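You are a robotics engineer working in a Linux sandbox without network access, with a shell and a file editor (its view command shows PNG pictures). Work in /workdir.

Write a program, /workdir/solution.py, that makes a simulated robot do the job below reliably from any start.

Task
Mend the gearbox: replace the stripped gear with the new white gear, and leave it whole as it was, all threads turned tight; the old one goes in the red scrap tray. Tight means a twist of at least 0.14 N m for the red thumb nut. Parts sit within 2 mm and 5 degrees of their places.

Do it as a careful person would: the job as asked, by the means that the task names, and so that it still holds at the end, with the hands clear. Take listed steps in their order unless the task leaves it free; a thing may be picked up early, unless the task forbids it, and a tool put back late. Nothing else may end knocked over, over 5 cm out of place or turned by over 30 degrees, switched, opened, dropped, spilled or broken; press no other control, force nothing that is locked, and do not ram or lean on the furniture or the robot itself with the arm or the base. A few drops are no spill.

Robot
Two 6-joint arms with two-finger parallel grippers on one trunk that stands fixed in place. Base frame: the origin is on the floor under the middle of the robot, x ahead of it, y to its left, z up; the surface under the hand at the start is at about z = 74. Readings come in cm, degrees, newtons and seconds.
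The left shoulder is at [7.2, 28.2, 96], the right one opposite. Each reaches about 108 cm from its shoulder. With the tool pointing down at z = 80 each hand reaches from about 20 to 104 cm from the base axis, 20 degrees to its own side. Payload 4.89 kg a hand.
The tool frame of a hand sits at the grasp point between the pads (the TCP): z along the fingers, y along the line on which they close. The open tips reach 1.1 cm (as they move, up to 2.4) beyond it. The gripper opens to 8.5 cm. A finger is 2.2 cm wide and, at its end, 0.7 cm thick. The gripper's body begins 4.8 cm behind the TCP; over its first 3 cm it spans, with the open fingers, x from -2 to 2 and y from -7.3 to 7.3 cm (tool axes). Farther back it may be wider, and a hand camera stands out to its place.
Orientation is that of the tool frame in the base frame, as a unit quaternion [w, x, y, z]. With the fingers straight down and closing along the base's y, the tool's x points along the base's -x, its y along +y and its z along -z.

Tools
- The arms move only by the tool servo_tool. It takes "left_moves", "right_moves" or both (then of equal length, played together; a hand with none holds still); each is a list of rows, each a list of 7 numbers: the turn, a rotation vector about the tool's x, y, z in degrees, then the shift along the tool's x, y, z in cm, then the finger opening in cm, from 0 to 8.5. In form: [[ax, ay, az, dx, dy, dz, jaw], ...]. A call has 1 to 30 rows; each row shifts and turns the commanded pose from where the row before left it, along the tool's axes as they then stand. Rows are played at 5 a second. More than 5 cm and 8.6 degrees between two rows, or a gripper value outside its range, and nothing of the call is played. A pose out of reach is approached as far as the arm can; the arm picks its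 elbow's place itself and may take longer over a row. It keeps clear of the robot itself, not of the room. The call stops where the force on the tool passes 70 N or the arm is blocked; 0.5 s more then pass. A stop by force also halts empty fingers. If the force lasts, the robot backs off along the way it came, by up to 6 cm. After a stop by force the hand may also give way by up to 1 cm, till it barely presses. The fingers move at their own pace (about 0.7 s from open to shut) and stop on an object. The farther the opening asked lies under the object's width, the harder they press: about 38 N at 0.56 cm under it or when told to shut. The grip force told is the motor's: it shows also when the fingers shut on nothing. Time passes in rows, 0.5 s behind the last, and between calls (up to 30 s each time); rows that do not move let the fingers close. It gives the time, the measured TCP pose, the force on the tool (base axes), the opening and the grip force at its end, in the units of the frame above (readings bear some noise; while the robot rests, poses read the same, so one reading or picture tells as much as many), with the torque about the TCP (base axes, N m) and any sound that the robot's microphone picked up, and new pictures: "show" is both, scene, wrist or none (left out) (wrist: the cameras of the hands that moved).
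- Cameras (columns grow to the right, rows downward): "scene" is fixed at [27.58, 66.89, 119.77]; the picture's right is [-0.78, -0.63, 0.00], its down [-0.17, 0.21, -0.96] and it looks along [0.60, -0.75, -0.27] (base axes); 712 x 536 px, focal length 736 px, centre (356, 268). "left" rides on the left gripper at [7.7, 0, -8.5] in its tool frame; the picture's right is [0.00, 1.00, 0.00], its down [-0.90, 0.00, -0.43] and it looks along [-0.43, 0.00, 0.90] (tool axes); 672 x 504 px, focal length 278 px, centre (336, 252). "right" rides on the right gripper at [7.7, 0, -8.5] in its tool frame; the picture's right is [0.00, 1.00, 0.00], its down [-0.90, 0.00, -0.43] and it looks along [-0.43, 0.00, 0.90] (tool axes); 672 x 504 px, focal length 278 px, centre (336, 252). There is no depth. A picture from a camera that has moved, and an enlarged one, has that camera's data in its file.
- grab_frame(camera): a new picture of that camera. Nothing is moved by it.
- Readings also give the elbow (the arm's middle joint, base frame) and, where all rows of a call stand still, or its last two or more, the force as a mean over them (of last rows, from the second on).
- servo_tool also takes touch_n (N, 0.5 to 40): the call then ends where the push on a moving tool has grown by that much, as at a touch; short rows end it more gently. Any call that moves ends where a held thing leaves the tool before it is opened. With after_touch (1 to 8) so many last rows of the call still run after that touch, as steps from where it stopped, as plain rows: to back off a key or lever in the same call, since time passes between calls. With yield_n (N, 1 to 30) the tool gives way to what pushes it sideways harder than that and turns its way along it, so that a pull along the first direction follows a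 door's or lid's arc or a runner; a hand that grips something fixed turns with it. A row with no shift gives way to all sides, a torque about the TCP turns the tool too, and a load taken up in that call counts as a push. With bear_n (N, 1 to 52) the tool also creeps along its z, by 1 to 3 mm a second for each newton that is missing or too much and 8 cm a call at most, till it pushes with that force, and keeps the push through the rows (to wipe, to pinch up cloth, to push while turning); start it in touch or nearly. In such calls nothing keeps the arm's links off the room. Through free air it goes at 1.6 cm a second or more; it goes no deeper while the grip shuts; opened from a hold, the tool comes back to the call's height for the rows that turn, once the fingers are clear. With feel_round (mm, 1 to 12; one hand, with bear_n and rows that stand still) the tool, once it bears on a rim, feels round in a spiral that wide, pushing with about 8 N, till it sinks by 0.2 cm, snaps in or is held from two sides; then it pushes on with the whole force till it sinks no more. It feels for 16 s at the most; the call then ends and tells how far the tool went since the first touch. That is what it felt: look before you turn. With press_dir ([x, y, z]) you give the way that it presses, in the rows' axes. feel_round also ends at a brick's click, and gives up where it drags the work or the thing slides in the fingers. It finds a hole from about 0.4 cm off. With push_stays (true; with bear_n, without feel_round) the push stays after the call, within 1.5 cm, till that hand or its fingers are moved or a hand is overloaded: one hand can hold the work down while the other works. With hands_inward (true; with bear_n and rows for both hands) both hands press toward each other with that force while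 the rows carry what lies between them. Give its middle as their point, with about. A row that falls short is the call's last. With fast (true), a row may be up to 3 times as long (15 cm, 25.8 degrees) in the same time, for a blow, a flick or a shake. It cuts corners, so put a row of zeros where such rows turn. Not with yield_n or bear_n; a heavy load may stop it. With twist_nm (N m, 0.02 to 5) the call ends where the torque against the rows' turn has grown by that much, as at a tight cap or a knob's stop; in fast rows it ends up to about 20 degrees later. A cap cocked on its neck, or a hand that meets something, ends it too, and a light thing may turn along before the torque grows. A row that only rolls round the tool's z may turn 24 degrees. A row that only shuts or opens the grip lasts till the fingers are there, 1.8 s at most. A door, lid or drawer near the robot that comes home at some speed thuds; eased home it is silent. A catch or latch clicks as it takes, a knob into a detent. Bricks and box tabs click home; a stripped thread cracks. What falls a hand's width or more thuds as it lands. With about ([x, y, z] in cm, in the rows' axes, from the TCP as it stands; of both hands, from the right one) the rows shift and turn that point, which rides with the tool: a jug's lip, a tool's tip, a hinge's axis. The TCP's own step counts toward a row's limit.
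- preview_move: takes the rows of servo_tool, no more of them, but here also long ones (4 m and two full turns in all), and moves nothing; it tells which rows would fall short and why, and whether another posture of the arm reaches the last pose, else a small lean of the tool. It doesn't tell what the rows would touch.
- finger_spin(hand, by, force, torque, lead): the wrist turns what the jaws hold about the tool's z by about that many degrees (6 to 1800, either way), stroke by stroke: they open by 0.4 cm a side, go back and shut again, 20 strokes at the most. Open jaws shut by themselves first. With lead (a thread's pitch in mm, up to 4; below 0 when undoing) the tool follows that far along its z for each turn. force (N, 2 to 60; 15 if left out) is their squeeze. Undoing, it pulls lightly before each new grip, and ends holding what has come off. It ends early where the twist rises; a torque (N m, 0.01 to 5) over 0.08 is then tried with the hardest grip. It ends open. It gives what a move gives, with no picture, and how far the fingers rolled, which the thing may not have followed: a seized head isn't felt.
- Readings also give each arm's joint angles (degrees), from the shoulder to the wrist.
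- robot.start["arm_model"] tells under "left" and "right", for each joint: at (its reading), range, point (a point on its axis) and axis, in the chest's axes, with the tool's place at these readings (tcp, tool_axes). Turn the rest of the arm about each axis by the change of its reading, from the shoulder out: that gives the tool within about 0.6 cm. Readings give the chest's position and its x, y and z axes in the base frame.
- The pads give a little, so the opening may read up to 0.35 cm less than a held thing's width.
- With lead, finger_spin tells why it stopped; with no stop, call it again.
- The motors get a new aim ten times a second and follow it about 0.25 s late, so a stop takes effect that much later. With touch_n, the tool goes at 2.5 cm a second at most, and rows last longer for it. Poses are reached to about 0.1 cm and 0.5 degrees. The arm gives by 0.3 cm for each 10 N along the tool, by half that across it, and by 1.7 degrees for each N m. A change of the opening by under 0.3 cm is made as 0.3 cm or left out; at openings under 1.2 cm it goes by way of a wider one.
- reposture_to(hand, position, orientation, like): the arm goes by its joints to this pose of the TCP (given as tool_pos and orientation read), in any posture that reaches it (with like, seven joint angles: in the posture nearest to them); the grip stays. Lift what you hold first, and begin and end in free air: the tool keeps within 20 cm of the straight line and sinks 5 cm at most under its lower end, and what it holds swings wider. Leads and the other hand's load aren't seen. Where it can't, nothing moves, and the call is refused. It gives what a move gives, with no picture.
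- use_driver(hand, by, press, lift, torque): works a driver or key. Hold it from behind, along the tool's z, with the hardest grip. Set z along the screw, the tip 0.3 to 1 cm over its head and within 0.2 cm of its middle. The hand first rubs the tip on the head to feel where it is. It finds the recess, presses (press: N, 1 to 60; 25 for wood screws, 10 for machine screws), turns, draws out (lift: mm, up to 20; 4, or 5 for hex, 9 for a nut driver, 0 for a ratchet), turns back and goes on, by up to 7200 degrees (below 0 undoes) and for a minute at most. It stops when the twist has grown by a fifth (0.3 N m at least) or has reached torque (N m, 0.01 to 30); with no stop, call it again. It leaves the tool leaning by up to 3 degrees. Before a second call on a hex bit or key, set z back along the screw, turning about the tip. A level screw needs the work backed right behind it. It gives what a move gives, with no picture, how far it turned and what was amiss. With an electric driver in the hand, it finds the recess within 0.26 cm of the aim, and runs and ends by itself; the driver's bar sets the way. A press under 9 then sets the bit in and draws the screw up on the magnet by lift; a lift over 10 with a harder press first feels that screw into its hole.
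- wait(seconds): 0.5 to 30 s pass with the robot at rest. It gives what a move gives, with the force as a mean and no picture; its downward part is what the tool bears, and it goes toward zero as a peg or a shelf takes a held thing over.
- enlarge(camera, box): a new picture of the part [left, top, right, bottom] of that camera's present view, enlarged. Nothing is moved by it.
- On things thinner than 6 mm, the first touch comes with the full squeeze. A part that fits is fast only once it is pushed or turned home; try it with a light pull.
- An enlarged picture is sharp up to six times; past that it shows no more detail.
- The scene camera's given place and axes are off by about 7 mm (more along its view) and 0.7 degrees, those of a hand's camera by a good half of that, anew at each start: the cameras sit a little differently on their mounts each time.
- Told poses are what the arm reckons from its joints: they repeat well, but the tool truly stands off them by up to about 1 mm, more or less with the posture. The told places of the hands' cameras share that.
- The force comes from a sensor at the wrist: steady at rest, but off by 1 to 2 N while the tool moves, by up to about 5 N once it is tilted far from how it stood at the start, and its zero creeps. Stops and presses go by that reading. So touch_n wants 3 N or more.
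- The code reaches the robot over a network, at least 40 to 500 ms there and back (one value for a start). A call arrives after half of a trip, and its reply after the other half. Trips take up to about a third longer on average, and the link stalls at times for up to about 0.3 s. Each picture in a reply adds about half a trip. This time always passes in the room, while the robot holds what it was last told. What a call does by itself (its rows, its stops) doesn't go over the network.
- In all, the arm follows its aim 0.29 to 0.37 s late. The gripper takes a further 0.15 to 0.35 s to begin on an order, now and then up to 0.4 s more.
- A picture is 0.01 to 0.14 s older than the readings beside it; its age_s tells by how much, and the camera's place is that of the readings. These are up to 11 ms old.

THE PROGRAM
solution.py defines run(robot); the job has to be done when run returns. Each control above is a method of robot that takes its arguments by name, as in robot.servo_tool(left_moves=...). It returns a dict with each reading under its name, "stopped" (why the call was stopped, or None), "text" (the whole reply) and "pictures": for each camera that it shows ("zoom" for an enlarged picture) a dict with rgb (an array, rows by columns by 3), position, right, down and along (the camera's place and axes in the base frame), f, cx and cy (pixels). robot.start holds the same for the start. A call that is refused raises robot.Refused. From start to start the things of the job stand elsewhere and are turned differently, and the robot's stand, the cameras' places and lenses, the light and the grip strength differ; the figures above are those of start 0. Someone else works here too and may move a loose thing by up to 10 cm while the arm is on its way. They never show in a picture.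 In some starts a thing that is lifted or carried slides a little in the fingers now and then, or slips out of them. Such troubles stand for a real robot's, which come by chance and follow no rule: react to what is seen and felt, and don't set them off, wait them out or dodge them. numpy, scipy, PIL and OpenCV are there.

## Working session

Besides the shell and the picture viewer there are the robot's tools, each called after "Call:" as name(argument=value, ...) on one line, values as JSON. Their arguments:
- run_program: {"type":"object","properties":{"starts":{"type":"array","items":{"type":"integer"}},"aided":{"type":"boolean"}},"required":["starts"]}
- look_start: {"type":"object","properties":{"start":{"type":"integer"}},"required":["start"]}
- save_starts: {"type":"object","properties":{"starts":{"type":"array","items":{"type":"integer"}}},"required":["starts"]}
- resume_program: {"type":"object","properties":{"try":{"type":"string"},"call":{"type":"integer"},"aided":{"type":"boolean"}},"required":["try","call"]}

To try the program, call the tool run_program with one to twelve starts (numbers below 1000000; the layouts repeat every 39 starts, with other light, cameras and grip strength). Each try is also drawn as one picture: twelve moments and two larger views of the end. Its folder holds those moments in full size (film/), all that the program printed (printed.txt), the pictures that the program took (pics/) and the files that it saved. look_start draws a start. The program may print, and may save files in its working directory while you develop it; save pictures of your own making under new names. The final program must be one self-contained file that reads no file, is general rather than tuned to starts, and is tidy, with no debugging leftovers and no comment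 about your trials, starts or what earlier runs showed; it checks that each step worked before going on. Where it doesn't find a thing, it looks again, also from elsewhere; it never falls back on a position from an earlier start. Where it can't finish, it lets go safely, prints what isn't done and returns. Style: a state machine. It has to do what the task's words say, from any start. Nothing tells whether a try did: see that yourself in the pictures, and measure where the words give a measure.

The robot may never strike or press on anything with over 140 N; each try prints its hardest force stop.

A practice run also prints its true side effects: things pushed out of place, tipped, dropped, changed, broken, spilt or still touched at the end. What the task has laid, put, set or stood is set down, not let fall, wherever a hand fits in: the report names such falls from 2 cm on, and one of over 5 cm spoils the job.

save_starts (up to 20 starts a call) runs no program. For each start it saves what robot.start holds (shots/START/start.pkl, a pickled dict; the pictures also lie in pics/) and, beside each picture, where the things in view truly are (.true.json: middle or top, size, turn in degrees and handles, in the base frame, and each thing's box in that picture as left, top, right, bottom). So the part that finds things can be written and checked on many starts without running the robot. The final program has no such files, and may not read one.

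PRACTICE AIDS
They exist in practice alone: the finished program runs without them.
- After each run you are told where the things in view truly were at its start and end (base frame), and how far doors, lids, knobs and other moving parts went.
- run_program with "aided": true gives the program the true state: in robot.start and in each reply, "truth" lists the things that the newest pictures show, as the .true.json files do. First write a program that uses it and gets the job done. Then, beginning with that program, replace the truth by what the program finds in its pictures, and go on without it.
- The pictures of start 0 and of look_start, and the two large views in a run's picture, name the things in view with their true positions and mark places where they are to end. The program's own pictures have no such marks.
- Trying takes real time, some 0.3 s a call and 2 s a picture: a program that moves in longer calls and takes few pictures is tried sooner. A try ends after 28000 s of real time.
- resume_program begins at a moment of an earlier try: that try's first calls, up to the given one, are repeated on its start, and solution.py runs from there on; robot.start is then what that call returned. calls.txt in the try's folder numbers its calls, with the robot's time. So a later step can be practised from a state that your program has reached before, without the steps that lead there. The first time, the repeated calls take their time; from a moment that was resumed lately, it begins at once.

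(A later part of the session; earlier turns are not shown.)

Call:
run_program(starts=[0,7,9,20], aided=true)

```text
start 0: the program ran to its end; ended at 1008 s after 545 calls; force stops 0; side effects: none; picture: runs/011_start0/film.png
truly, at the start (base frame, cm): gearbox cover middle [80.5, 3.9, 84.2], turned -90.0 degrees; white gear middle [71.6, -9.6, 76.0], turned -30.0 degrees; green gear middle [80.5, 3.0, 82.2], turned -90.0 degrees; yellow output gear middle [80.5, -0.3, 84.1], turned -90.0 degrees; red thumb nut middle [80.5, 12.0, 84.6], turned -90.0 degrees; red thumb nut middle [80.5, -4.2, 84.6], turned -90.0 degrees; stripped gear middle [80.5, 6.4, 81.3], turned -90.0 degrees; red scrap tray top [87.5, -17.5, 75.6], turned -90.0 degrees; gearbox bed middle [80.5, 3.9, 80.2], turned -90.0 degrees
truly, at the end (base frame, cm): gearbox cover middle [80.5, 3.9, 84.2], turned -91.0 degrees; white gear middle [80.5, 6.3, 81.3], turned 80.0 degrees; green gear middle [80.5, 3.0, 82.2], turned -89.0 degrees; yellow output gear middle [80.5, -0.3, 84.1], turned -91.0 degrees; red thumb nut middle [80.5, 12.0, 84.6], turned 141.0 degrees; red thumb nut middle [80.5, -4.2, 84.6], turned -91.0 degrees; stripped gear middle [87.5, -17.4, 76.4], turned 180.0 degrees; red scrap tray top [87.5, -17.5, 75.6], turned -90.0 degrees; red shop rag middle [79.7, -46.4, 75.9], its own corners [[77.0, -46.1, 74.1], [72.8, -42.6, 77.1], [73.8, -48.9, 77.4], [89.9, -54.3, 74.1]], 26% lying open
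[463] The thumb nut at the motor end is tight at 0.26 N m.
[544] The thumb nut at the output end is tight at 0.26 N m.
[545] The gearbox is mended, and the stripped gear lies in the scrap tray.
calls 545 sim 1007.8 real 1816

start 7: the program ran to its end; ended at 663 s after 335 calls; force stops 0; side effects: gb stripped was dropped, not set down; picture: runs/011_start7/film.png
truly, at the start (base frame, cm): gearbox cover middle [85.5, 3.9, 84.2], turned -90.0 degrees; white gear middle [75.4, -14.5, 75.7], turned 25.0 degrees; green gear middle [85.5, 3.0, 82.2], turned -90.0 degrees; yellow output gear middle [85.5, -0.3, 84.1], turned -90.0 degrees; red thumb nut middle [85.5, 12.0, 84.6], turned -90.0 degrees; red thumb nut middle [85.5, -4.2, 84.6], turned -90.0 degrees; stripped gear middle [85.5, 6.4, 81.3], turned -90.0 degrees; red scrap tray top [92.5, -17.5, 75.6], turned -90.0 degrees; gearbox bed middle [85.5, 3.9, 80.2], turned -90.0 degrees
truly, at the end (base frame, cm): gearbox cover middle [61.5, 3.8, 74.8], turned -90.0 degrees; white gear middle [75.3, -14.5, 75.7], turned 24.0 degrees; green gear middle [67.6, -10.1, 74.8], turned -90.0 degrees; yellow output gear middle [71.5, 2.8, 75.8], turned -81.0 degrees; red thumb nut middle [71.5, 11.8, 74.7], turned 176.0 degrees; red thumb nut middle [71.6, -4.1, 74.7], turned -34.0 degrees; stripped gear middle [92.1, -14.2, 76.7], turned -89.0 degrees; red scrap tray top [92.5, -17.4, 75.6], turned -90.0 degrees
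[192] lift: the stripped gear left the fingers
[203] scrap: the stripped gear left the fingers
[219] approach: no hand can get at the stripped gear
[224] approach: no hand can get at the stripped gear
[313] approach: the stripped gear could not be approached
[323] approach: no hand can get at the stripped gear
[333] approach: no hand can get at the stripped gear
[333] Not done: the stripped gear to the tray; the white gear to the seat; the green gear to the seat; the yellow gear to the seat; the cover to the seat; the thumb nut at the motor end to the seat; the thumb nut at the output end to the seat.
calls 335 sim 662.5 real 982

start 9: the program ran to its end; ended at 647 s after 332 calls; force stops 0; side effects: none; picture: runs/011_start9/film.png
truly, at the start (base frame, cm): gearbox cover middle [75.5, 3.9, 84.2], turned -90.0 degrees; white gear middle [64.8, -18.0, 75.6], turned -164.0 degrees; green gear middle [75.5, 3.0, 82.2], turned -90.0 degrees; yellow output gear middle [75.5, -0.3, 84.1], turned -90.0 degrees; red thumb nut middle [75.5, 12.0, 84.6], turned -90.0 degrees; red thumb nut middle [75.5, -4.2, 84.6], turned -90.0 degrees; stripped gear middle [75.5, 6.4, 81.3], turned -90.0 degrees; red scrap tray top [82.5, -17.5, 75.6], turned -90.0 degrees; gearbox bed middle [75.5, 3.9, 80.2], turned -90.0 degrees; red scrap tray middle [82.5, -17.5, 76.3], turned -90.0 degrees
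truly, at the end (base frame, cm): gearbox cover middle [75.5, 3.8, 84.2], turned -90.0 degrees; white gear middle [75.5, 6.3, 81.3], turned 43.0 degrees; green gear middle [75.5, 3.0, 82.2], turned -85.0 degrees; yellow output gear middle [75.5, -0.4, 84.1], turned -90.0 degrees; red thumb nut middle [61.3, 10.6, 75.0], turned 164.0 degrees; red thumb nut middle [61.5, -4.1, 74.7], turned -34.0 degrees; stripped gear middle [82.6, -17.5, 76.4], turned 180.0 degrees; red scrap tray top [82.5, -17.5, 75.6], turned -90.0 degrees; red shop rag middle [74.7, -46.4, 75.9], its own corners [[72.0, -46.1, 74.1], [67.8, -42.6, 77.1], [68.8, -48.9, 77.4], [84.9, -54.3, 74.1]], 26% lying open
[119] park: the cover left the fingers
[311] lift: the thumb nut at the motor end left the fingers
[325] approach: stopped in row 11 (right hand): the arm was blocked; the commanded pose is now the measured one
[326] approach: stopped in row 2 (right hand): the arm was blocked; the commanded pose is now the measured one
[327] approach: stopped in row 2 (right hand): the arm was blocked; the commanded pose is now the measured one
[328] approach: stopped in row 2 (right hand): the arm was blocked; the commanded pose is now the measured one
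[329] approach: stopped in row 3 (right hand): the arm was blocked; the commanded pose is now the measured one
[330] approach: stopped in row 2 (right hand): the arm was blocked; the commanded pose is now the measured one
[331] approach: stopped in row 2 (right hand): the arm was blocked (forearm on something outside); the commanded pose is now the measured one
[331] Not done: the thumb nut at the motor end to the seat; the thumb nut at the output end to the seat.
calls 332 sim 646.8 real 981

start 20: the program ran to its end; ended at 1051 s after 455 calls; force stops 0; side effects: none; picture: runs/011_start20/film.png
truly, at the start (base frame, cm): gearbox cover middle [85.5, -1.1, 84.2], turned -90.0 degrees; white gear middle [79.7, -25.0, 76.0], turned 43.0 degrees; green gear middle [85.5, -2.0, 82.2], turned -90.0 degrees; yellow output gear middle [85.5, -5.3, 84.1], turned -90.0 degrees; red thumb nut middle [85.5, 7.0, 84.6], turned -90.0 degrees; red thumb nut middle [85.5, -9.2, 84.6], turned -90.0 degrees; stripped gear middle [85.5, 1.4, 81.3], turned -90.0 degrees; red scrap tray top [95.4, 6.5, 75.6], turned -85.0 degrees
truly, at the end (base frame, cm): gearbox cover middle [85.5, -1.1, 84.2], turned -90.0 degrees; white gear middle [85.5, 1.3, 81.3], turned -1.0 degrees; green gear middle [85.5, -2.0, 82.2], turned -91.0 degrees; yellow output gear middle [85.5, -5.3, 84.1], turned -91.0 degrees; red thumb nut middle [85.5, 7.0, 84.6], turned 146.0 degrees; red thumb nut middle [85.5, -9.2, 84.6], turned -59.0 degrees; stripped gear middle [94.7, 7.0, 76.4], turned 35.0 degrees; red scrap tray top [95.4, 6.5, 75.6], turned -85.0 degrees
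[373] The thumb nut at the motor end is tight at 0.23 N m.
[454] The thumb nut at the output end is tight at 0.24 N m.
[455] The gearbox is mended, and the stripped gear lies in the scrap tray.
calls 455 sim 1050.3 real 1708
```

```bash
cd /workdir; cat > dev/lg.sh <<'E'
#!/bin/bash
# usage: lg.sh run from to
awk -v a=$2 -v b=$3 '/^  [0-9]+ /{n=$1} n>=a && n<=b' /workdir/runs/$1/log.txt | sed 's/, /,/g; s/stopped in row/row/; s/the force on the tool changed by.*/TOUCH/; s/thumb nut at the //' | cut -c1-${4:-190}
E
chmod +x dev/lg.sh; dev/lg.sh 011_start7 187 222; echo; dev/lg.sh 011_start9 112 128; dev/lg.sh 011_start9 306 326
```

```text
  188 462.2 r n3 [67.59,17.93,80.31] y90.0 a[-0.3,0.2] F [0.13,0.25,0.95] Tz 0.01 o 3.12 0.2  
  189 465.2 r n10 touch_n=6 [67.56,17.92,77.29] y90.0 a[-0.3,0.2] F [-0.49,0.01,0.69] Tz 0.0 o 3.12 0.1  
  190 467.3 r n3 [67.57,17.92,77.3] y90.0 a[0.1,0.6] F [-0.46,0.0,0.92] Tz 0.0 o 2.04 38.5  
== lift stripped gear tray [190] t=467.3
  191 469.1 r n4 touch_n=4.5 [67.64,17.95,77.93] y90.0 a[0.1,0.6] F [-0.53,-0.11,-0.12] Tz -0.01 o 2.04 39.2  
  192 471.1 r n7 [67.62,17.94,90.17] y90.0 a[-0.1,0.2] F [-0.44,-0.1,0.82] Tz -0.02 o 0.0 30.4 row 7 (right hand): the held thing left the tool; the commanded  {'heard': 'thud'}
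PRINT lift: the stripped gear left the fingers
== approach stripped gear tray [192] t=471.1
  193 472.8 r n3 [67.62,17.94,89.29] y90.0 a[-0.0,0.5] F [-0.07,-0.14,0.68] Tz 0.0 o 3.07 0.0  
  194 474.8 r n5 [67.6,17.9,82.35] y90.0 a[-0.0,0.5] F [0.02,0.14,0.39] Tz 0.0 o 3.07 0.0  
    f051 r2.55 s0.79 v1.00 c1.00 [67.61,18.02,73.99] y89.9 a[-0.0,0.1] moved [0.04,0.09,-0.01] true stripped [-0.01,-0.02,-0.04] -90.0 0
== grasp stripped gear tray [195] t=474.8
  196 477.3 r n3 [67.62,18.02,80.3] y90.0 a[-0.1,0.4] F [0.23,0.17,0.33] Tz 0.0 o 3.07 0.0  
  197 480.4 r n10 touch_n=6 [67.61,18.02,77.26] y90.0 a[-0.0,0.5] F [-0.01,0.15,0.81] Tz 0.01 o 3.07 0.1  
  198 482.4 r n3 [67.61,18.02,77.28] y90.0 a[-0.0,0.5] F [0.06,0.15,1.09] Tz 0.01 o 2.04 39.0  
== lift stripped gear tray [198] t=482.4
  199 484.3 r n4 touch_n=4.5 [67.64,18.02,77.84] y90.0 a[-0.1,0.4] F [-0.15,0.25,0.12] Tz 0.0 o 2.04 38.8  
  200 486.7 r n7 [67.64,18.03,90.09] y90.0 a[-0.0,0.5] F [-0.3,0.03,0.18] Tz -0.02 o 2.04 38.9  
== carry stripped gear tray [200] t=486.7
== measure_grip stripped gear tray [200] t=486.7
    f052 r2.55 s0.77 v0.75 c1.00 [67.63,18.04,86.79] y89.9 a[-0.1,0.2] moved [-0.01,0.01,-0.0] true stripped [-0.03,-0.04,0.06] -90.0 0
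    grip [0.04,0.01,-3.3] y-0.0 a[-0.3,0.1]
== scrap stripped gear tray [201] t=486.7
  202 491.4 r n14 [92.77,-17.67,90.15] y-0.2 a[0.2,0.1] F [-0.3,-0.08,0.56] Tz 0.01 o 2.04 38.0  
  203 492.7 r n3 [92.76,-17.63,89.66] y-0.2 a[0.2,-0.0] F [-0.15,0.15,0.31] Tz 0.01 o 0.0 31.1 row 3 (right hand): the held thing left the tool; the commanded  {'heard': 'thud'}
PRINT scrap: the stripped gear left the fingers
== approach stripped gear tray [203] t=492.7
  204 496.5 r n14 [67.69,18.15,95.02] y90.0 a[-0.3,0.3] F [-0.44,0.26,0.91] Tz -0.01 o 3.07 0.1  
    f053 r2.55 s0.00 v1.00 c0.00 [67.63,18.04,86.79] y90.0 a[-0.1,0.2] moved [0.0,0.0,0.0] true red thum [3.87,-6.24,-12.94] 176.0 0
== find stripped gear tray [205] t=496.5
    f054 r2.55 s0.55 v1.00 c1.00 [105.4,35.6,74.98] y11.1 a[32.7,1.0] moved [-0.29,-1.24,0.4] true gearbox  [-13.39,-31.62,-0.57] -90.0 0
== find stripped gear tray [207] t=496.5
    f055 r2.55 s0.28 v1.00 c1.00 [106.05,36.56,74.37] y13.0 a[6.5,10.1] moved [0.35,-0.33,-0.21] true gearbox  [-13.65,-32.71,-0.1] -90.0 0
    f056 r2.55 s0.25 v1.00 c0.83 [105.5,32.21,74.76] y-174.5 a[5.2,-0.8] moved [-0.25,1.06,0.18] true gearbox  [-13.08,-28.2,-0.51] -90.0 0
    f057 r2.55 s0.28 v0.44 c1.00 [82.92,12.72,74.56] y-171.5 a[21.1,2.6] moved [-0.12,0.66,-0.02] true gearbox  [2.27,-8.86,4.85] -90.0 0
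    f058 r2.55 s0.20 v1.00 c0.83 [97.59,31.5,80.35] y-156.3 a[8.4,-3.2] moved [-0.03,0.04,-0.13] true gearbox  [-5.21,-27.45,-6.09] -90.0 0
    f059 r2.55 s0.20 v1.00 c0.83 [97.64,26.77,80.54] y5.5 a[-0.8,-3.1] moved [-0.13,-0.04,0.06] true gearbox  [-5.13,-22.72,-6.29] -90.0 0
    f060 r2.55 s0.23 v1.00 c1.00 [93.57,28.48,83.48] y-136.2 a[6.5,3.6] moved [-0.03,0.01,0.0] true gearbox  [-1.17,-24.53,-9.23] -90.0 0
    f061 r2.55 s0.00 v0.00 c0.00 [82.57,50.38,83.48] y45.8 a[0.0,0.0] moved [0.0,0.0,0.0] true red thum [-11.07,-38.58,-9.63] 176.0 0
    f062 r2.55 s0.19 v1.00 c1.00 [93.78,24.22,83.59] y-45.7 a[-6.0,6.9] moved [0.1,-0.36,0.11] true gearbox  [-1.19,-20.32,-9.33] -90.0 0
  217 511.1 r n11 [62.09,-3.94,105.97] y-0.1 a[0.0,0.1] F [-0.53,-0.57,0.32] Tz -0.03 o 8.52 0.1  
    f063 r2.55 s0.60 v0.31 c1.00 [94.87,-14.62,74.16] y147.4 a[-2.2,-22.4] moved [0.15,0.03,-0.42] true stripped [-2.74,0.75,1.76] -89.0 163
PRINT approach: no hand can get at the stripped gear
== approach stripped gear tray [219] t=511.1
== find stripped gear tray [219] t=511.1
    f064 r2.55 s0.63 v0.25 c1.00 [93.55,-15.52,74.73] y167.6 a[7.4,-3.4] moved [-0.07,-0.51,0.15] true red scra [-1.16,-1.83,0.73] -90.0 0
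    f065 r2.55 s0.00 v0.10 c0.00 [84.56,11.58,74.58] y124.3 a[0.0,0.0] moved [0.0,0.0,0.0] true gearbox  [0.94,-7.68,4.77] -90.0 0
    f066 r2.55 s0.46 v0.51 c0.50 [90.08,-14.44,75.14] y-69.8 a[-8.3,-3.2] moved [-0.13,-1.21,0.57] true stripped [2.14,0.28,0.72] -89.0 163
    f067 r2.55 s0.58 v0.33 c1.00 [88.36,-13.43,80.45] y90.4 a[3.8,-15.8] moved [0.33,-0.38,-0.03] true stripped [3.68,-0.53,-4.57] -89.0 163
PRINT approach: no hand can get at the stripped gear
== approach stripped gear tray [224] t=511.1

  113 278.5 l n3 [75.45,3.81,89.0] y89.6 a[0.2,-0.0] F [-0.02,0.12,0.73] Tz 0.03 o 5.84 0.0  
  114 281.3 l n10 touch_n=6 [75.54,3.8,85.96] y89.6 a[0.2,-0.0] F [-0.15,0.28,0.69] Tz 0.03 o 5.84 0.0  
  115 283.6 l n3 [75.54,3.8,85.98] y89.6 a[0.2,-0.0] F [-0.11,0.3,0.81] Tz 0.01 o 4.8 43.5  
== lift cover table [115] t=283.6
  116 287.0 l n13 touch_n=4.5 [75.53,3.81,89.03] y89.6 a[0.2,-0.0] F [-0.16,-0.01,-0.2] Tz -0.01 o 4.8 44.0  
  117 288.4 l n3 [75.5,3.81,89.53] y89.6 a[0.2,-0.0] F [-0.09,0.21,-0.3] Tz -0.01 o 4.8 43.3  
== carry cover table [117] t=288.4
== measure_grip cover table [117] t=288.4
    f032 r9.6 s0.91 v0.82 c1.00 [75.51,3.86,86.98] y89.7 a[-0.5,0.0] moved [0.02,0.03,-0.05] true gearbox  [-0.01,0.04,-0.03] -90.0 0
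    grip [0.05,-0.02,-2.55] y0.1 a[0.0,0.7]
== park cover table [118] t=288.4
  119 290.6 l n8 [58.37,3.73,89.52] y89.5 a[0.5,0.2] F [0.4,0.3,0.3] Tz 0.0 o 0.96 2.3 row 5 (left hand): the held thing left the tool; the commanded p 
PRINT park: the cover left the fingers
== approach cover table [119] t=290.6
  120 292.6 l n6 [75.53,3.82,94.52] y89.5 a[-0.6,0.1] F [0.27,0.3,0.83] Tz 0.02 o 5.84 0.1  
    f033 r9.6 s0.37 v0.94 c0.00 [75.51,3.8,86.69] y89.9 a[-9.2,0.6] moved [-0.01,-0.07,-0.28] true yellow o [0.11,-4.1,-3.33] -90.0 0
== find cover table [121] t=292.6
    f034 r9.6 s0.87 v0.99 c1.00 [64.89,3.91,75.43] y89.7 a[1.8,0.4] moved [0.31,-0.1,0.78] true gearbox  [-0.02,0.09,-0.08] -90.0 2
  124 299.1 l n14 [65.12,3.94,89.4] y-90.3 a[1.6,0.5] F [-0.66,0.25,0.27] Tz 0.03 o 5.84 0.0  
  125 300.9 l n5 [65.16,3.94,82.9] y-90.3 a[1.6,0.5] F [0.32,0.01,0.63] Tz 0.04 o 5.84 0.1  
    f035 r9.6 s0.91 v0.94 c1.00 [64.88,3.93,75.37] y89.5 a[1.6,-0.0] moved [-0.02,0.02,-0.06] true gearbox  [0.0,0.07,-0.02] -90.0 2
  127 303.4 l n5 [65.14,3.93,89.38] y-90.3 a[1.6,0.5] F [-0.33,0.17,0.71] Tz 0.0 o 5.84 0.0  
  128 306.5 l n12 [65.11,3.89,89.41] y89.5 a[1.5,-0.0] F [-0.17,0.19,0.42] Tz 0.0 o 5.84 0.0  
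  307 610.6 l n3 [61.55,11.8,79.66] y89.7 a[0.2,0.2] F [0.76,-0.01,0.34] Tz 0.01 o 3.04 0.1  
  308 613.4 l n10 touch_n=6 [61.56,11.79,76.69] y89.7 a[0.2,0.2] F [0.3,0.0,0.93] Tz 0.03 o 3.04 0.1  
  309 615.1 l n3 [61.55,11.79,76.7] y89.7 a[0.2,0.2] F [0.15,0.03,1.16] Tz 0.04 o 1.96 44.0  
== lift motor end seat [309] t=615.1
  310 616.7 l n4 touch_n=4.5 [61.54,11.78,77.23] y89.7 a[0.2,0.2] F [0.3,0.33,0.31] Tz 0.02 o 1.96 43.9  
  311 618.0 l n7 [61.51,11.78,85.35] y89.7 a[0.1,0.2] F [-0.1,0.0,0.1] Tz 0.03 o 0.0 32.0 row 4 (left hand): the held thing left the tool; the commanded p 
PRINT lift: the motor end left the fingers
== approach motor end seat [311] t=618.0
  312 619.6 l n4 [61.49,11.78,89.32] y89.7 a[0.2,0.2] F [0.06,-0.2,0.52] Tz 0.02 o 0.0 31.5  
  313 621.5 l n3 [61.5,11.78,89.31] y89.7 a[0.2,0.2] F [0.3,-0.31,0.2] Tz 0.02 o 3.08 0.1  
  314 623.3 l n5 [61.53,11.78,81.66] y89.7 a[0.2,0.2] F [0.56,-0.01,0.46] Tz 0.02 o 3.08 0.1  
    f087 r1.1 s0.23 v1.00 c0.50 [61.16,11.26,73.68] y86.1 a[-2.3,0.4] moved [-0.35,-0.56,-0.34] true red thum [0.17,-0.67,0.62] 164.0 90
== find motor end seat [315] t=623.3
    f088 r1.1 s0.27 v1.00 c0.50 [61.66,10.86,74.37] y5.5 a[15.4,-23.5] moved [0.39,0.94,-0.32] true red thum [-0.55,0.03,0.02] 164.0 90
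  318 626.6 l n5 [61.48,11.81,89.42] y89.7 a[0.2,0.2] F [0.06,-0.05,0.37] Tz 0.01 o 3.08 0.1  
  319 629.3 l n10 [61.81,4.05,106.09] y0.1 a[-0.3,0.5] F [0.06,-0.11,0.77] Tz 0.02 o 8.52 0.1  
    f089 r1.1 s0.38 v1.00 c0.83 [61.12,10.22,75.23] y-91.7 a[-9.1,-9.2] moved [0.07,0.04,0.53] true red thum [0.3,0.5,-0.91] 164.0 90
    f090 r1.1 s0.00 v0.00 c0.00 [118.83,7.64,74.7] y-153.4 a[0.0,0.0] moved [0.0,0.0,0.0] true gearbox  [-36.33,-3.64,-0.3] -90.0 0
    f091 r1.1 s0.50 v1.00 c0.67 [71.98,-42.9,75.26] y152.7 a[24.5,-26.5] moved [0.09,0.78,0.57] true red scra [10.22,25.72,0.49] -90.0 0
  324 633.8 l n10 [52.0,35.1,108.06] y0.1 a[-0.1,0.2] F [0.1,0.5,-0.06] Tz 0.0 o 8.52 0.0  
  325 636.6 r n15 [62.87,-39.87,99.28] y112.9 a[9.3,-10.3] F [1.6,0.0,0.5] Tz 0.04 o 3.04 0.0 row 11 (right hand): the arm was blocked; the commanded pose is  {'the right forearm leant on so
PRINT approach: row 11 (right hand): the arm was blocked; the commanded pose is now the measured one
== approach motor end seat [325] t=636.6
  326 637.6 r n6 [63.13,-39.8,99.28] y113.8 a[9.3,-10.4] F [1.8,-0.5,0.3] Tz 0.02 o 3.04 0.1 row 2 (right hand): the arm was blocked; the commanded pose is n {'the right forearm leant on som
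PRINT approach: row 2 (right hand): the arm was blocked; the commanded pose is now the measured one
== approach motor end seat [326] t=637.6
```

View /workdir/runs/011_start9/film.png

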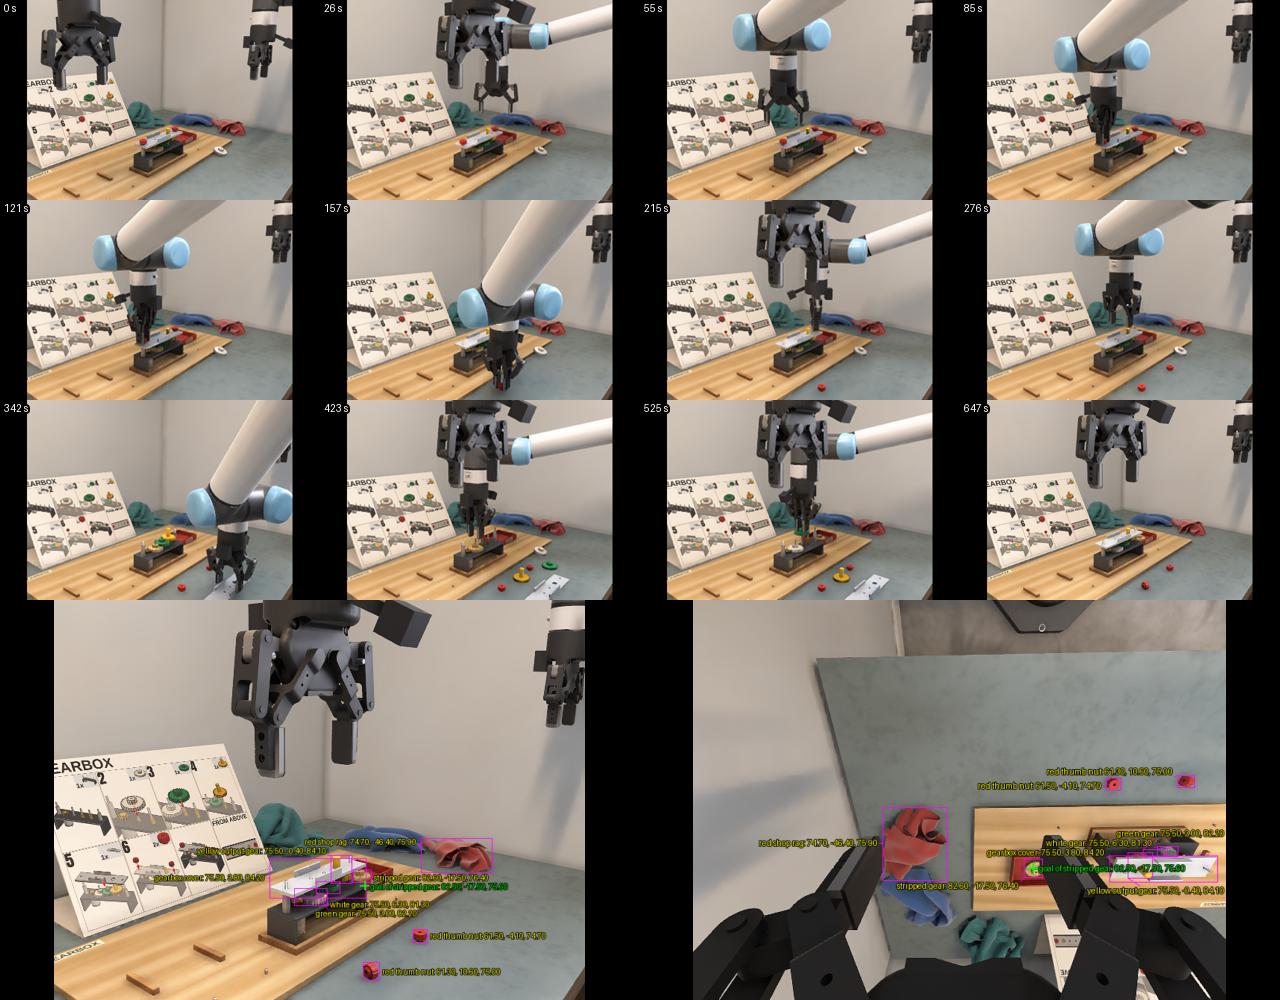

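```bash
cd /workdir && for s in 0 7 9 20; do echo "--- $s"; grep -h "cal " runs/011_start$s/log.txt; grep -E "^== measure_grip|    grip" runs/011_start$s/log.txt | sed 's/== measure_grip //; s/thumb nut at the //; s/ t=.*//; s/ gear//; s/, /,/g; s/    grip//; s/ y[-0-9.]*//' | paste - - | awk '{printf "%s ", $0; if (NR%3==0) print ""}' | sed 's/\t//g; s/ end//g' ; echo; done
```

```text
--- 0
    cal right [-0.37 -0.39  0.1 ] [-0.08 -0.32 -0.22] [ 0.09  0.01 -0.07]
    cal left [-0.55  0.03 -0.04] [-0.2   0.02  0.43] [ 0.05 -0.08 -0.  ]
motor table [64] [0.02,0.02,-2.65] a[0.3,-0.1] motor table [67] [0.06,0.02,-2.66] a[0.3,-0.3] output table [98] [0.0,0.02,-2.6] a[0.1,-0.5] 
output table [101] [0.04,0.0,-2.58] a[0.2,-0.5] cover table [117] [-0.05,0.01,-2.45] a[-0.0,0.2] cover table [120] [-0.06,0.03,-2.47] a[0.1,0.5] 
yellow table [135] [0.01,0.02,-3.7] a[0.3,0.2] yellow table [138] [-0.01,-0.02,-3.66] a[0.1,0.2] green table [154] [-0.06,-0.0,-3.37] a[0.1,0.5] 
green table [157] [-0.03,-0.02,-3.4] a[-0.0,0.4] stripped tray [174] [-0.09,-0.0,-3.45] a[0.2,-0.1] stripped tray [186] [-0.08,-0.04,-3.43] a[0.1,-0.2] 
white seat [201] [0.06,0.02,-3.3] a[-0.5,-0.5] white seat [204] [0.06,0.03,-3.33] a[-0.6,-0.7] green seat [221] [-0.02,0.01,-3.34] a[-0.0,-0.2] 
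green seat [224] [0.02,-0.0,-3.36] a[0.1,-0.4] yellow seat [241] [0.1,-0.02,-3.67] a[0.3,0.1] yellow seat [244] [0.06,-0.06,-3.68] a[0.4,-0.1] 
cover seat [260] [-0.03,0.02,-2.47] a[0.1,0.0] cover seat [263] [-0.02,0.04,-2.47] a[0.4,0.1] motor seat [279] [-0.02,0.04,-2.65] a[0.5,0.6] 
motor seat [282] [-0.01,0.02,-2.64] a[0.3,0.7] output seat [472] [0.05,-0.0,-2.6] a[0.0,-0.2] output seat [475] [0.04,-0.04,-2.63] a[0.1,-0.0] 

--- 7
    cal right [-0.46  0.19 -0.64] [-0.33  0.1  -0.19] [-0.    0.08 -0.06]
    cal left [ 0.14 -0.43 -0.2 ] [-0.02 -0.14  0.07] [0.08 0.05 0.03]
motor table [64] [-0.0,-0.01,-2.67] a[0.2,0.1] motor table [67] [-0.03,-0.02,-2.63] a[0.3,-0.1] output table [98] [0.03,-0.01,-2.72] a[0.1,-0.2] 
output table [101] [0.05,-0.01,-2.69] a[0.0,-0.2] cover table [117] [0.04,0.0,-2.57] a[-0.1,0.8] cover table [120] [0.06,-0.01,-2.55] a[-0.2,1.0] 
yellow table [135] [0.01,-0.02,-3.68] a[0.4,0.2] yellow table [138] [0.01,-0.0,-3.66] a[0.3,0.1] green table [154] [-0.03,-0.02,-3.37] a[0.1,0.3] 
green table [157] [-0.06,-0.03,-3.36] a[0.0,0.4] stripped tray [173] [-0.02,-0.01,-3.33] a[0.2,-0.1] stripped tray [176] [0.01,0.0,-3.34] a[0.2,-0.1] 
stripped tray [200] [0.04,0.01,-3.3] a[-0.3,0.1] 
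--- 9
    cal right [-0.13  0.14  0.18] [-0.06  0.04  0.22] [-0.08 -0.01 -0.07]
    cal left [ 0.13 -0.11 -0.32] [-0.21 -0.56 -0.21] [-0.06  0.08  0.01]
motor table [64] [-0.05,-0.03,-2.67] a[0.1,-0.5] motor table [67] [-0.08,-0.01,-2.68] a[0.3,-0.4] output table [98] [-0.01,0.02,-2.64] a[-0.4,-0.0] 
output table [101] [-0.03,-0.03,-2.61] a[-0.3,0.1] cover table [117] [0.05,-0.02,-2.55] a[0.0,0.7] cover table [143] [0.08,0.03,-2.48] a[-0.3,0.2] 
cover table [146] [0.08,-0.02,-2.45] a[-0.3,0.5] yellow table [161] [0.05,-0.03,-3.77] a[0.2,0.2] yellow table [164] [0.02,-0.03,-3.76] a[0.2,0.0] 
green table [180] [-0.02,-0.03,-3.42] a[0.1,0.0] green table [183] [-0.01,-0.04,-3.39] a[-0.0,-0.0] stripped tray [200] [-0.1,-0.0,-3.38] a[0.2,-0.2] 
stripped tray [208] [-0.09,-0.03,-3.39] a[0.2,-0.2] white seat [229] [0.02,-0.01,-3.39] a[0.0,0.2] white seat [232] [0.0,-0.01,-3.4] a[0.2,0.1] 
green seat [249] [-0.08,-0.03,-3.29] a[0.2,-0.0] green seat [252] [-0.09,-0.05,-3.3] a[0.2,-0.1] green seat [257] [-0.1,0.0,-3.32] a[1.8,-0.2] 
yellow seat [273] [0.01,-0.05,-3.74] a[0.4,0.3] yellow seat [276] [-0.03,-0.04,-3.77] a[0.5,0.2] cover seat [292] [-0.01,-0.01,-2.39] a[-0.1,0.5] 
cover seat [295] [0.05,0.0,-2.36] a[0.1,0.5] 
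--- 20
    cal right [-0.03  0.05  0.1 ] [ 0.16  0.1  -0.01] [-0.06  0.03 -0.04]
    cal left [-0.37 -0.31  0.19] [-0.18 -0.08 -0.26] [-0.03  0.08 -0.01]
motor table [64] [0.02,0.0,-2.67] a[-0.5,-0.2] motor table [67] [-0.02,-0.01,-2.63] a[-0.3,-0.2] output table [98] [0.02,-0.02,-2.71] a[-0.2,0.1] 
output table [101] [0.01,0.02,-2.71] a[0.0,0.0] cover table [116] [0.09,-0.01,-2.5] a[0.0,0.5] cover table [119] [0.04,0.01,-2.5] a[0.0,0.7] 
yellow table [134] [-0.02,-0.0,-3.69] a[0.4,0.1] yellow table [137] [-0.02,0.01,-3.74] a[0.4,0.1] green table [153] [-0.04,0.03,-3.35] a[0.4,-0.1] 
green table [156] [-0.07,0.0,-3.34] a[0.3,-0.1] stripped tray [173] [0.09,0.03,-3.41] a[0.1,-0.6] stripped tray [185] [0.12,0.02,-3.38] a[-0.3,-0.7] 
white seat [200] [0.48,0.01,-3.7] a[-19.6,0.4] white seat [203] [0.46,0.0,-3.7] a[-19.7,0.1] white seat [218] [-0.02,0.0,-3.39] a[0.1,-0.1] 
white seat [221] [-0.04,0.02,-3.38] a[0.1,-0.5] green seat [239] [0.07,-0.0,-3.37] a[-0.2,0.1] green seat [242] [0.07,-0.01,-3.34] a[0.2,0.0] 
yellow seat [258] [-0.03,-0.03,-3.64] a[0.4,0.2] yellow seat [261] [-0.03,-0.01,-3.6] a[0.4,0.1] cover seat [277] [-0.07,0.01,-2.49] a[-0.1,0.2] 
cover seat [280] [-0.06,-0.02,-2.51] a[0.0,0.2] cover seat [285] [-0.02,0.01,-2.52] a[-0.0,0.1] motor seat [301] [0.02,0.04,-2.52] a[0.8,-1.5] 
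motor seat [304] [0.0,0.07,-2.48] a[1.0,-1.5] output seat [382] [-0.03,0.02,-2.65] a[0.2,0.3] output seat [385] [-0.05,-0.04,-2.66] a[0.2,0.4] 
```

```bash
cd /workdir && grep -E "^== (insert|check|tighten|torque|unscrew|calib|survey)" runs/011_start0/log.txt | sed 's/thumb nut at the //; s/== //' | tr '\n' ';' | cut -c1-2500; echo; dev/lg.sh 011_start20 312 373 150 | grep -v "^==" | cut -c1-130 | head -50
```

```text
calibrate motor end table [4] t=4.4;survey_table motor end table [35] t=56.4;unscrew motor end table [44] t=66.0;check motor end table [72] t=159.2;unscrew output end table [78] t=168.6;check output end table [106] t=261.8;check cover table [125] t=297.6;check yellow gear table [143] t=328.5;check green gear table [162] t=359.4;check stripped gear tray [191] t=406.6;insert white gear seat [202] t=422.1;check white gear seat [210] t=439.0;insert green gear seat [222] t=457.4;check green gear seat [230] t=472.4;insert yellow gear seat [242] t=492.7;check yellow gear seat [250] t=506.6;insert cover seat [261] t=523.9;check cover seat [269] t=538.1;insert motor end seat [280] t=552.8;check motor end seat [288] t=565.0;tighten motor end seat [290] t=565.0;torque_up motor end seat [320] t=652.6;torque_up motor end seat [380] t=728.0;torque_up motor end seat [444] t=819.3;insert output end seat [473] t=861.5;check output end seat [481] t=873.6;tighten output end seat [483] t=873.6;torque_up output end seat [513] t=963.4;

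  313 712.4 l n6 [85.58,7.1,89.99] y141.4 a[-0.0,-0.1] F [0.28,-0.07,0.0] Tz 0.0 o 3.08 0.1  
  314 715.5 l n10 touch_n=6 [85.57,7.09,86.93] y141.3 a[-0.0,-0.1] F [0.41,0.11,0.17] Tz -0.01 o 3.08 0.1  
  315 717.7 l n3 [85.53,7.05,86.94] y141.3 a[0.1,-0.0] F [-0.59,-0.89,0.54] Tz -0.04 o 1.91 48.4  
  316 722.0 l n14 twist_nm=0.12 [85.53,7.06,86.88] y-170.9 a[0.2,-0.1] F [-2.5,-1.6,3.7] Tz 0.02 o 1.91 48.1  
  317 724.0 l n1 [85.52,7.06,86.87] y-171.2 a[0.2,-0.1] F [0.16,-0.21,0.86] Tz -0.01 o 3.0 0.1  
  318 728.9 l n19 [85.57,7.16,86.84] y140.8 a[0.0,0.1] F [0.06,0.32,0.11] Tz -0.01 o 3.04 0.1  
  319 731.0 l n3 [85.53,7.11,86.85] y140.8 a[0.2,0.3] F [-0.91,-1.28,0.37] Tz -0.03 o 1.91 48.0  
  320 734.9 l n14 twist_nm=0.12 [85.55,7.07,86.76] y-170.9 a[0.1,-0.3] F [-1.8,-1.2,1.1] Tz 0.0 o 1.91 47.4  
  321 736.5 l n1 [85.61,7.14,86.76] y-170.9 a[-0.1,0.2] F [-0.3,-0.28,0.42] Tz -0.01 o 3.0 0.1  
  322 741.5 l n19 [85.58,7.14,86.77] y141.1 a[0.1,-0.0] F [0.23,-0.09,0.39] Tz -0.02 o 3.0 0.1  
  323 743.5 l n3 [85.56,7.09,86.75] y141.1 a[0.0,0.1] F [-0.67,-1.12,0.27] Tz 0.01 o 1.91 47.9  
  324 747.4 l n14 twist_nm=0.12 [85.54,7.07,86.71] y-170.8 a[0.2,-0.1] F [-1.7,-1.7,1.3] Tz 0.01 o 1.91 47.6  
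  325 749.1 l n1 [85.56,7.12,86.66] y-170.9 a[0.3,0.0] F [-0.25,-0.3,0.47] Tz 0.0 o 3.08 0.1  
  326 754.0 l n19 [85.55,7.1,86.73] y140.8 a[0.1,-0.0] F [0.2,-0.06,0.12] Tz -0.01 o 3.12 0.0  
  327 756.0 l n3 [85.53,7.07,86.74] y140.7 a[0.2,-0.1] F [-0.28,-0.49,0.3] Tz -0.02 o 1.91 47.0  
  328 760.3 l n14 twist_nm=0.12 [85.53,7.09,86.66] y-171.1 a[0.1,0.1] F [0.1,-0.6,2.9] Tz 0.01 o 1.91 48.0  
  329 762.0 l n1 [85.54,7.06,86.55] y-171.1 a[-0.0,0.1] F [0.34,-0.01,1.3] Tz -0.02 o 3.0 0.1  
  330 766.8 l n19 [85.59,7.09,86.64] y140.7 a[0.3,0.0] F [0.19,-0.2,0.22] Tz -0.01 o 3.0 0.0  
  331 769.2 l n3 [85.56,7.07,86.63] y140.7 a[0.3,0.0] F [-0.51,-0.78,0.21] Tz -0.01 o 1.91 47.4  
  332 773.5 l n14 twist_nm=0.12 [85.57,7.07,86.56] y-171.3 a[0.4,-0.1] F [0.3,-0.7,3.2] Tz 0.02 o 1.91 47.7  
  333 775.2 l n1 [85.57,7.07,86.47] y-171.1 a[0.4,-0.1] F [0.24,0.14,1.04] Tz -0.01 o 3.0 0.0  
  334 780.0 l n19 [85.54,7.11,86.51] y140.8 a[0.1,0.1] F [0.09,-0.27,0.33] Tz -0.02 o 3.0 0.2  
  335 782.1 l n3 [85.53,7.1,86.5] y140.8 a[0.1,0.1] F [-0.41,-0.45,0.36] Tz -0.03 o 1.91 47.6  
  336 786.4 l n14 twist_nm=0.12 [85.53,7.08,86.43] y-171.2 a[0.3,0.0] F [-2.0,-2.7,0.4] Tz 0.03 o 1.91 47.6  
  337 788.1 l n1 [85.55,7.11,86.45] y-171.2 a[0.2,0.0] F [-0.6,-0.43,0.27] Tz -0.01 o 3.12 0.1  
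  338 792.9 l n19 [85.59,7.12,86.59] y140.7 a[0.1,-0.0] F [0.51,-0.05,0.28] Tz -0.02 o 3.12 0.0  
  339 795.3 l n3 [85.57,7.1,86.59] y140.7 a[0.1,-0.0] F [-0.23,-0.66,0.22] Tz -0.03 o 1.91 47.6  
  340 801.4 l n27 twist_nm=0.12 [85.55,7.08,86.51] y-140.6 a[0.0,-0.4] F [0.1,0.6,1.9] Tz -0.11 o 1.91 47.7 row 26 (left hand): th
  341 803.3 l n1 [85.54,7.08,86.51] y-139.7 a[0.0,-0.4] F [0.29,0.09,-0.01] Tz 0.0 o 3.0 0.1  
  342 807.8 l n17 [85.52,7.06,86.63] y141.3 a[0.0,-0.3] F [0.21,0.03,0.41] Tz -0.01 o 3.04 0.0  
    twist -0.012
  348 817.2 l n3 [85.53,7.07,86.64] y141.2 a[-0.2,-0.4] F [0.33,0.12,0.45] Tz -0.05 o 2.03 47.7  
  349 819.0 l n4 [85.53,7.07,86.63] y126.4 a[0.1,-0.3] F [0.13,0.34,-0.02] Tz 0.06 o 1.91 47.4  
    twist 0.010
  353 825.2 l n4 [85.53,7.07,86.63] y111.8 a[0.1,-0.3] F [0.15,0.11,0.15] Tz 0.14 o 1.91 48.2  
    twist 0.057
  357 831.2 l n4 [85.53,7.06,86.63] y96.8 a[-0.1,-0.2] F [0.13,-0.15,0.22] Tz 0.23 o 1.91 47.9  
    twist 0.113
  361 837.3 l n4 [85.54,7.06,86.62] y82.0 a[0.1,-0.1] F [-0.4,-0.24,0.33] Tz 0.37 o 1.95 48.0  
    twist 0.190
  365 843.4 l n4 [85.54,7.06,86.63] y75.0 a[-0.2,0.0] F [-0.37,0.01,0.46] Tz 0.4 o 1.95 47.7  
    twist 0.223
  369 849.4 l n1 [85.56,7.05,86.62] y74.4 a[0.0,-0.3] F [-0.05,0.32,0.33] Tz -0.02 o 3.04 0.1  
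  370 851.8 l n7 [85.55,7.05,86.6] y141.2 a[0.0,-0.3] F [0.25,0.03,0.43] Tz -0.01 o 3.04 0.1  
  371 854.2 l n7 [85.58,7.01,90.63] y89.9 a[0.1,-0.4] F [0.02,-0.09,0.24] Tz -0.01 o 3.04 0.1  
    f088 r9.8 s0.74 v0.64 c1.00 [85.49,-1.03,75.15] y89.8 a[0.0,0.0] moved [-0.01,0.03,-0.04] true gearbox  [0.01,-0.07,0.05] -90.
    f089 r1.1 s0.88 v1.00 c1.00 [85.51,7.1,83.79] y89.4 a[0.1,0.3] moved [-0.01,0.03,-0.05] true red thum [-0.01,-0.1,0.11] 146.0 
PRINT The motor end is tight at 0.23 N m.
```

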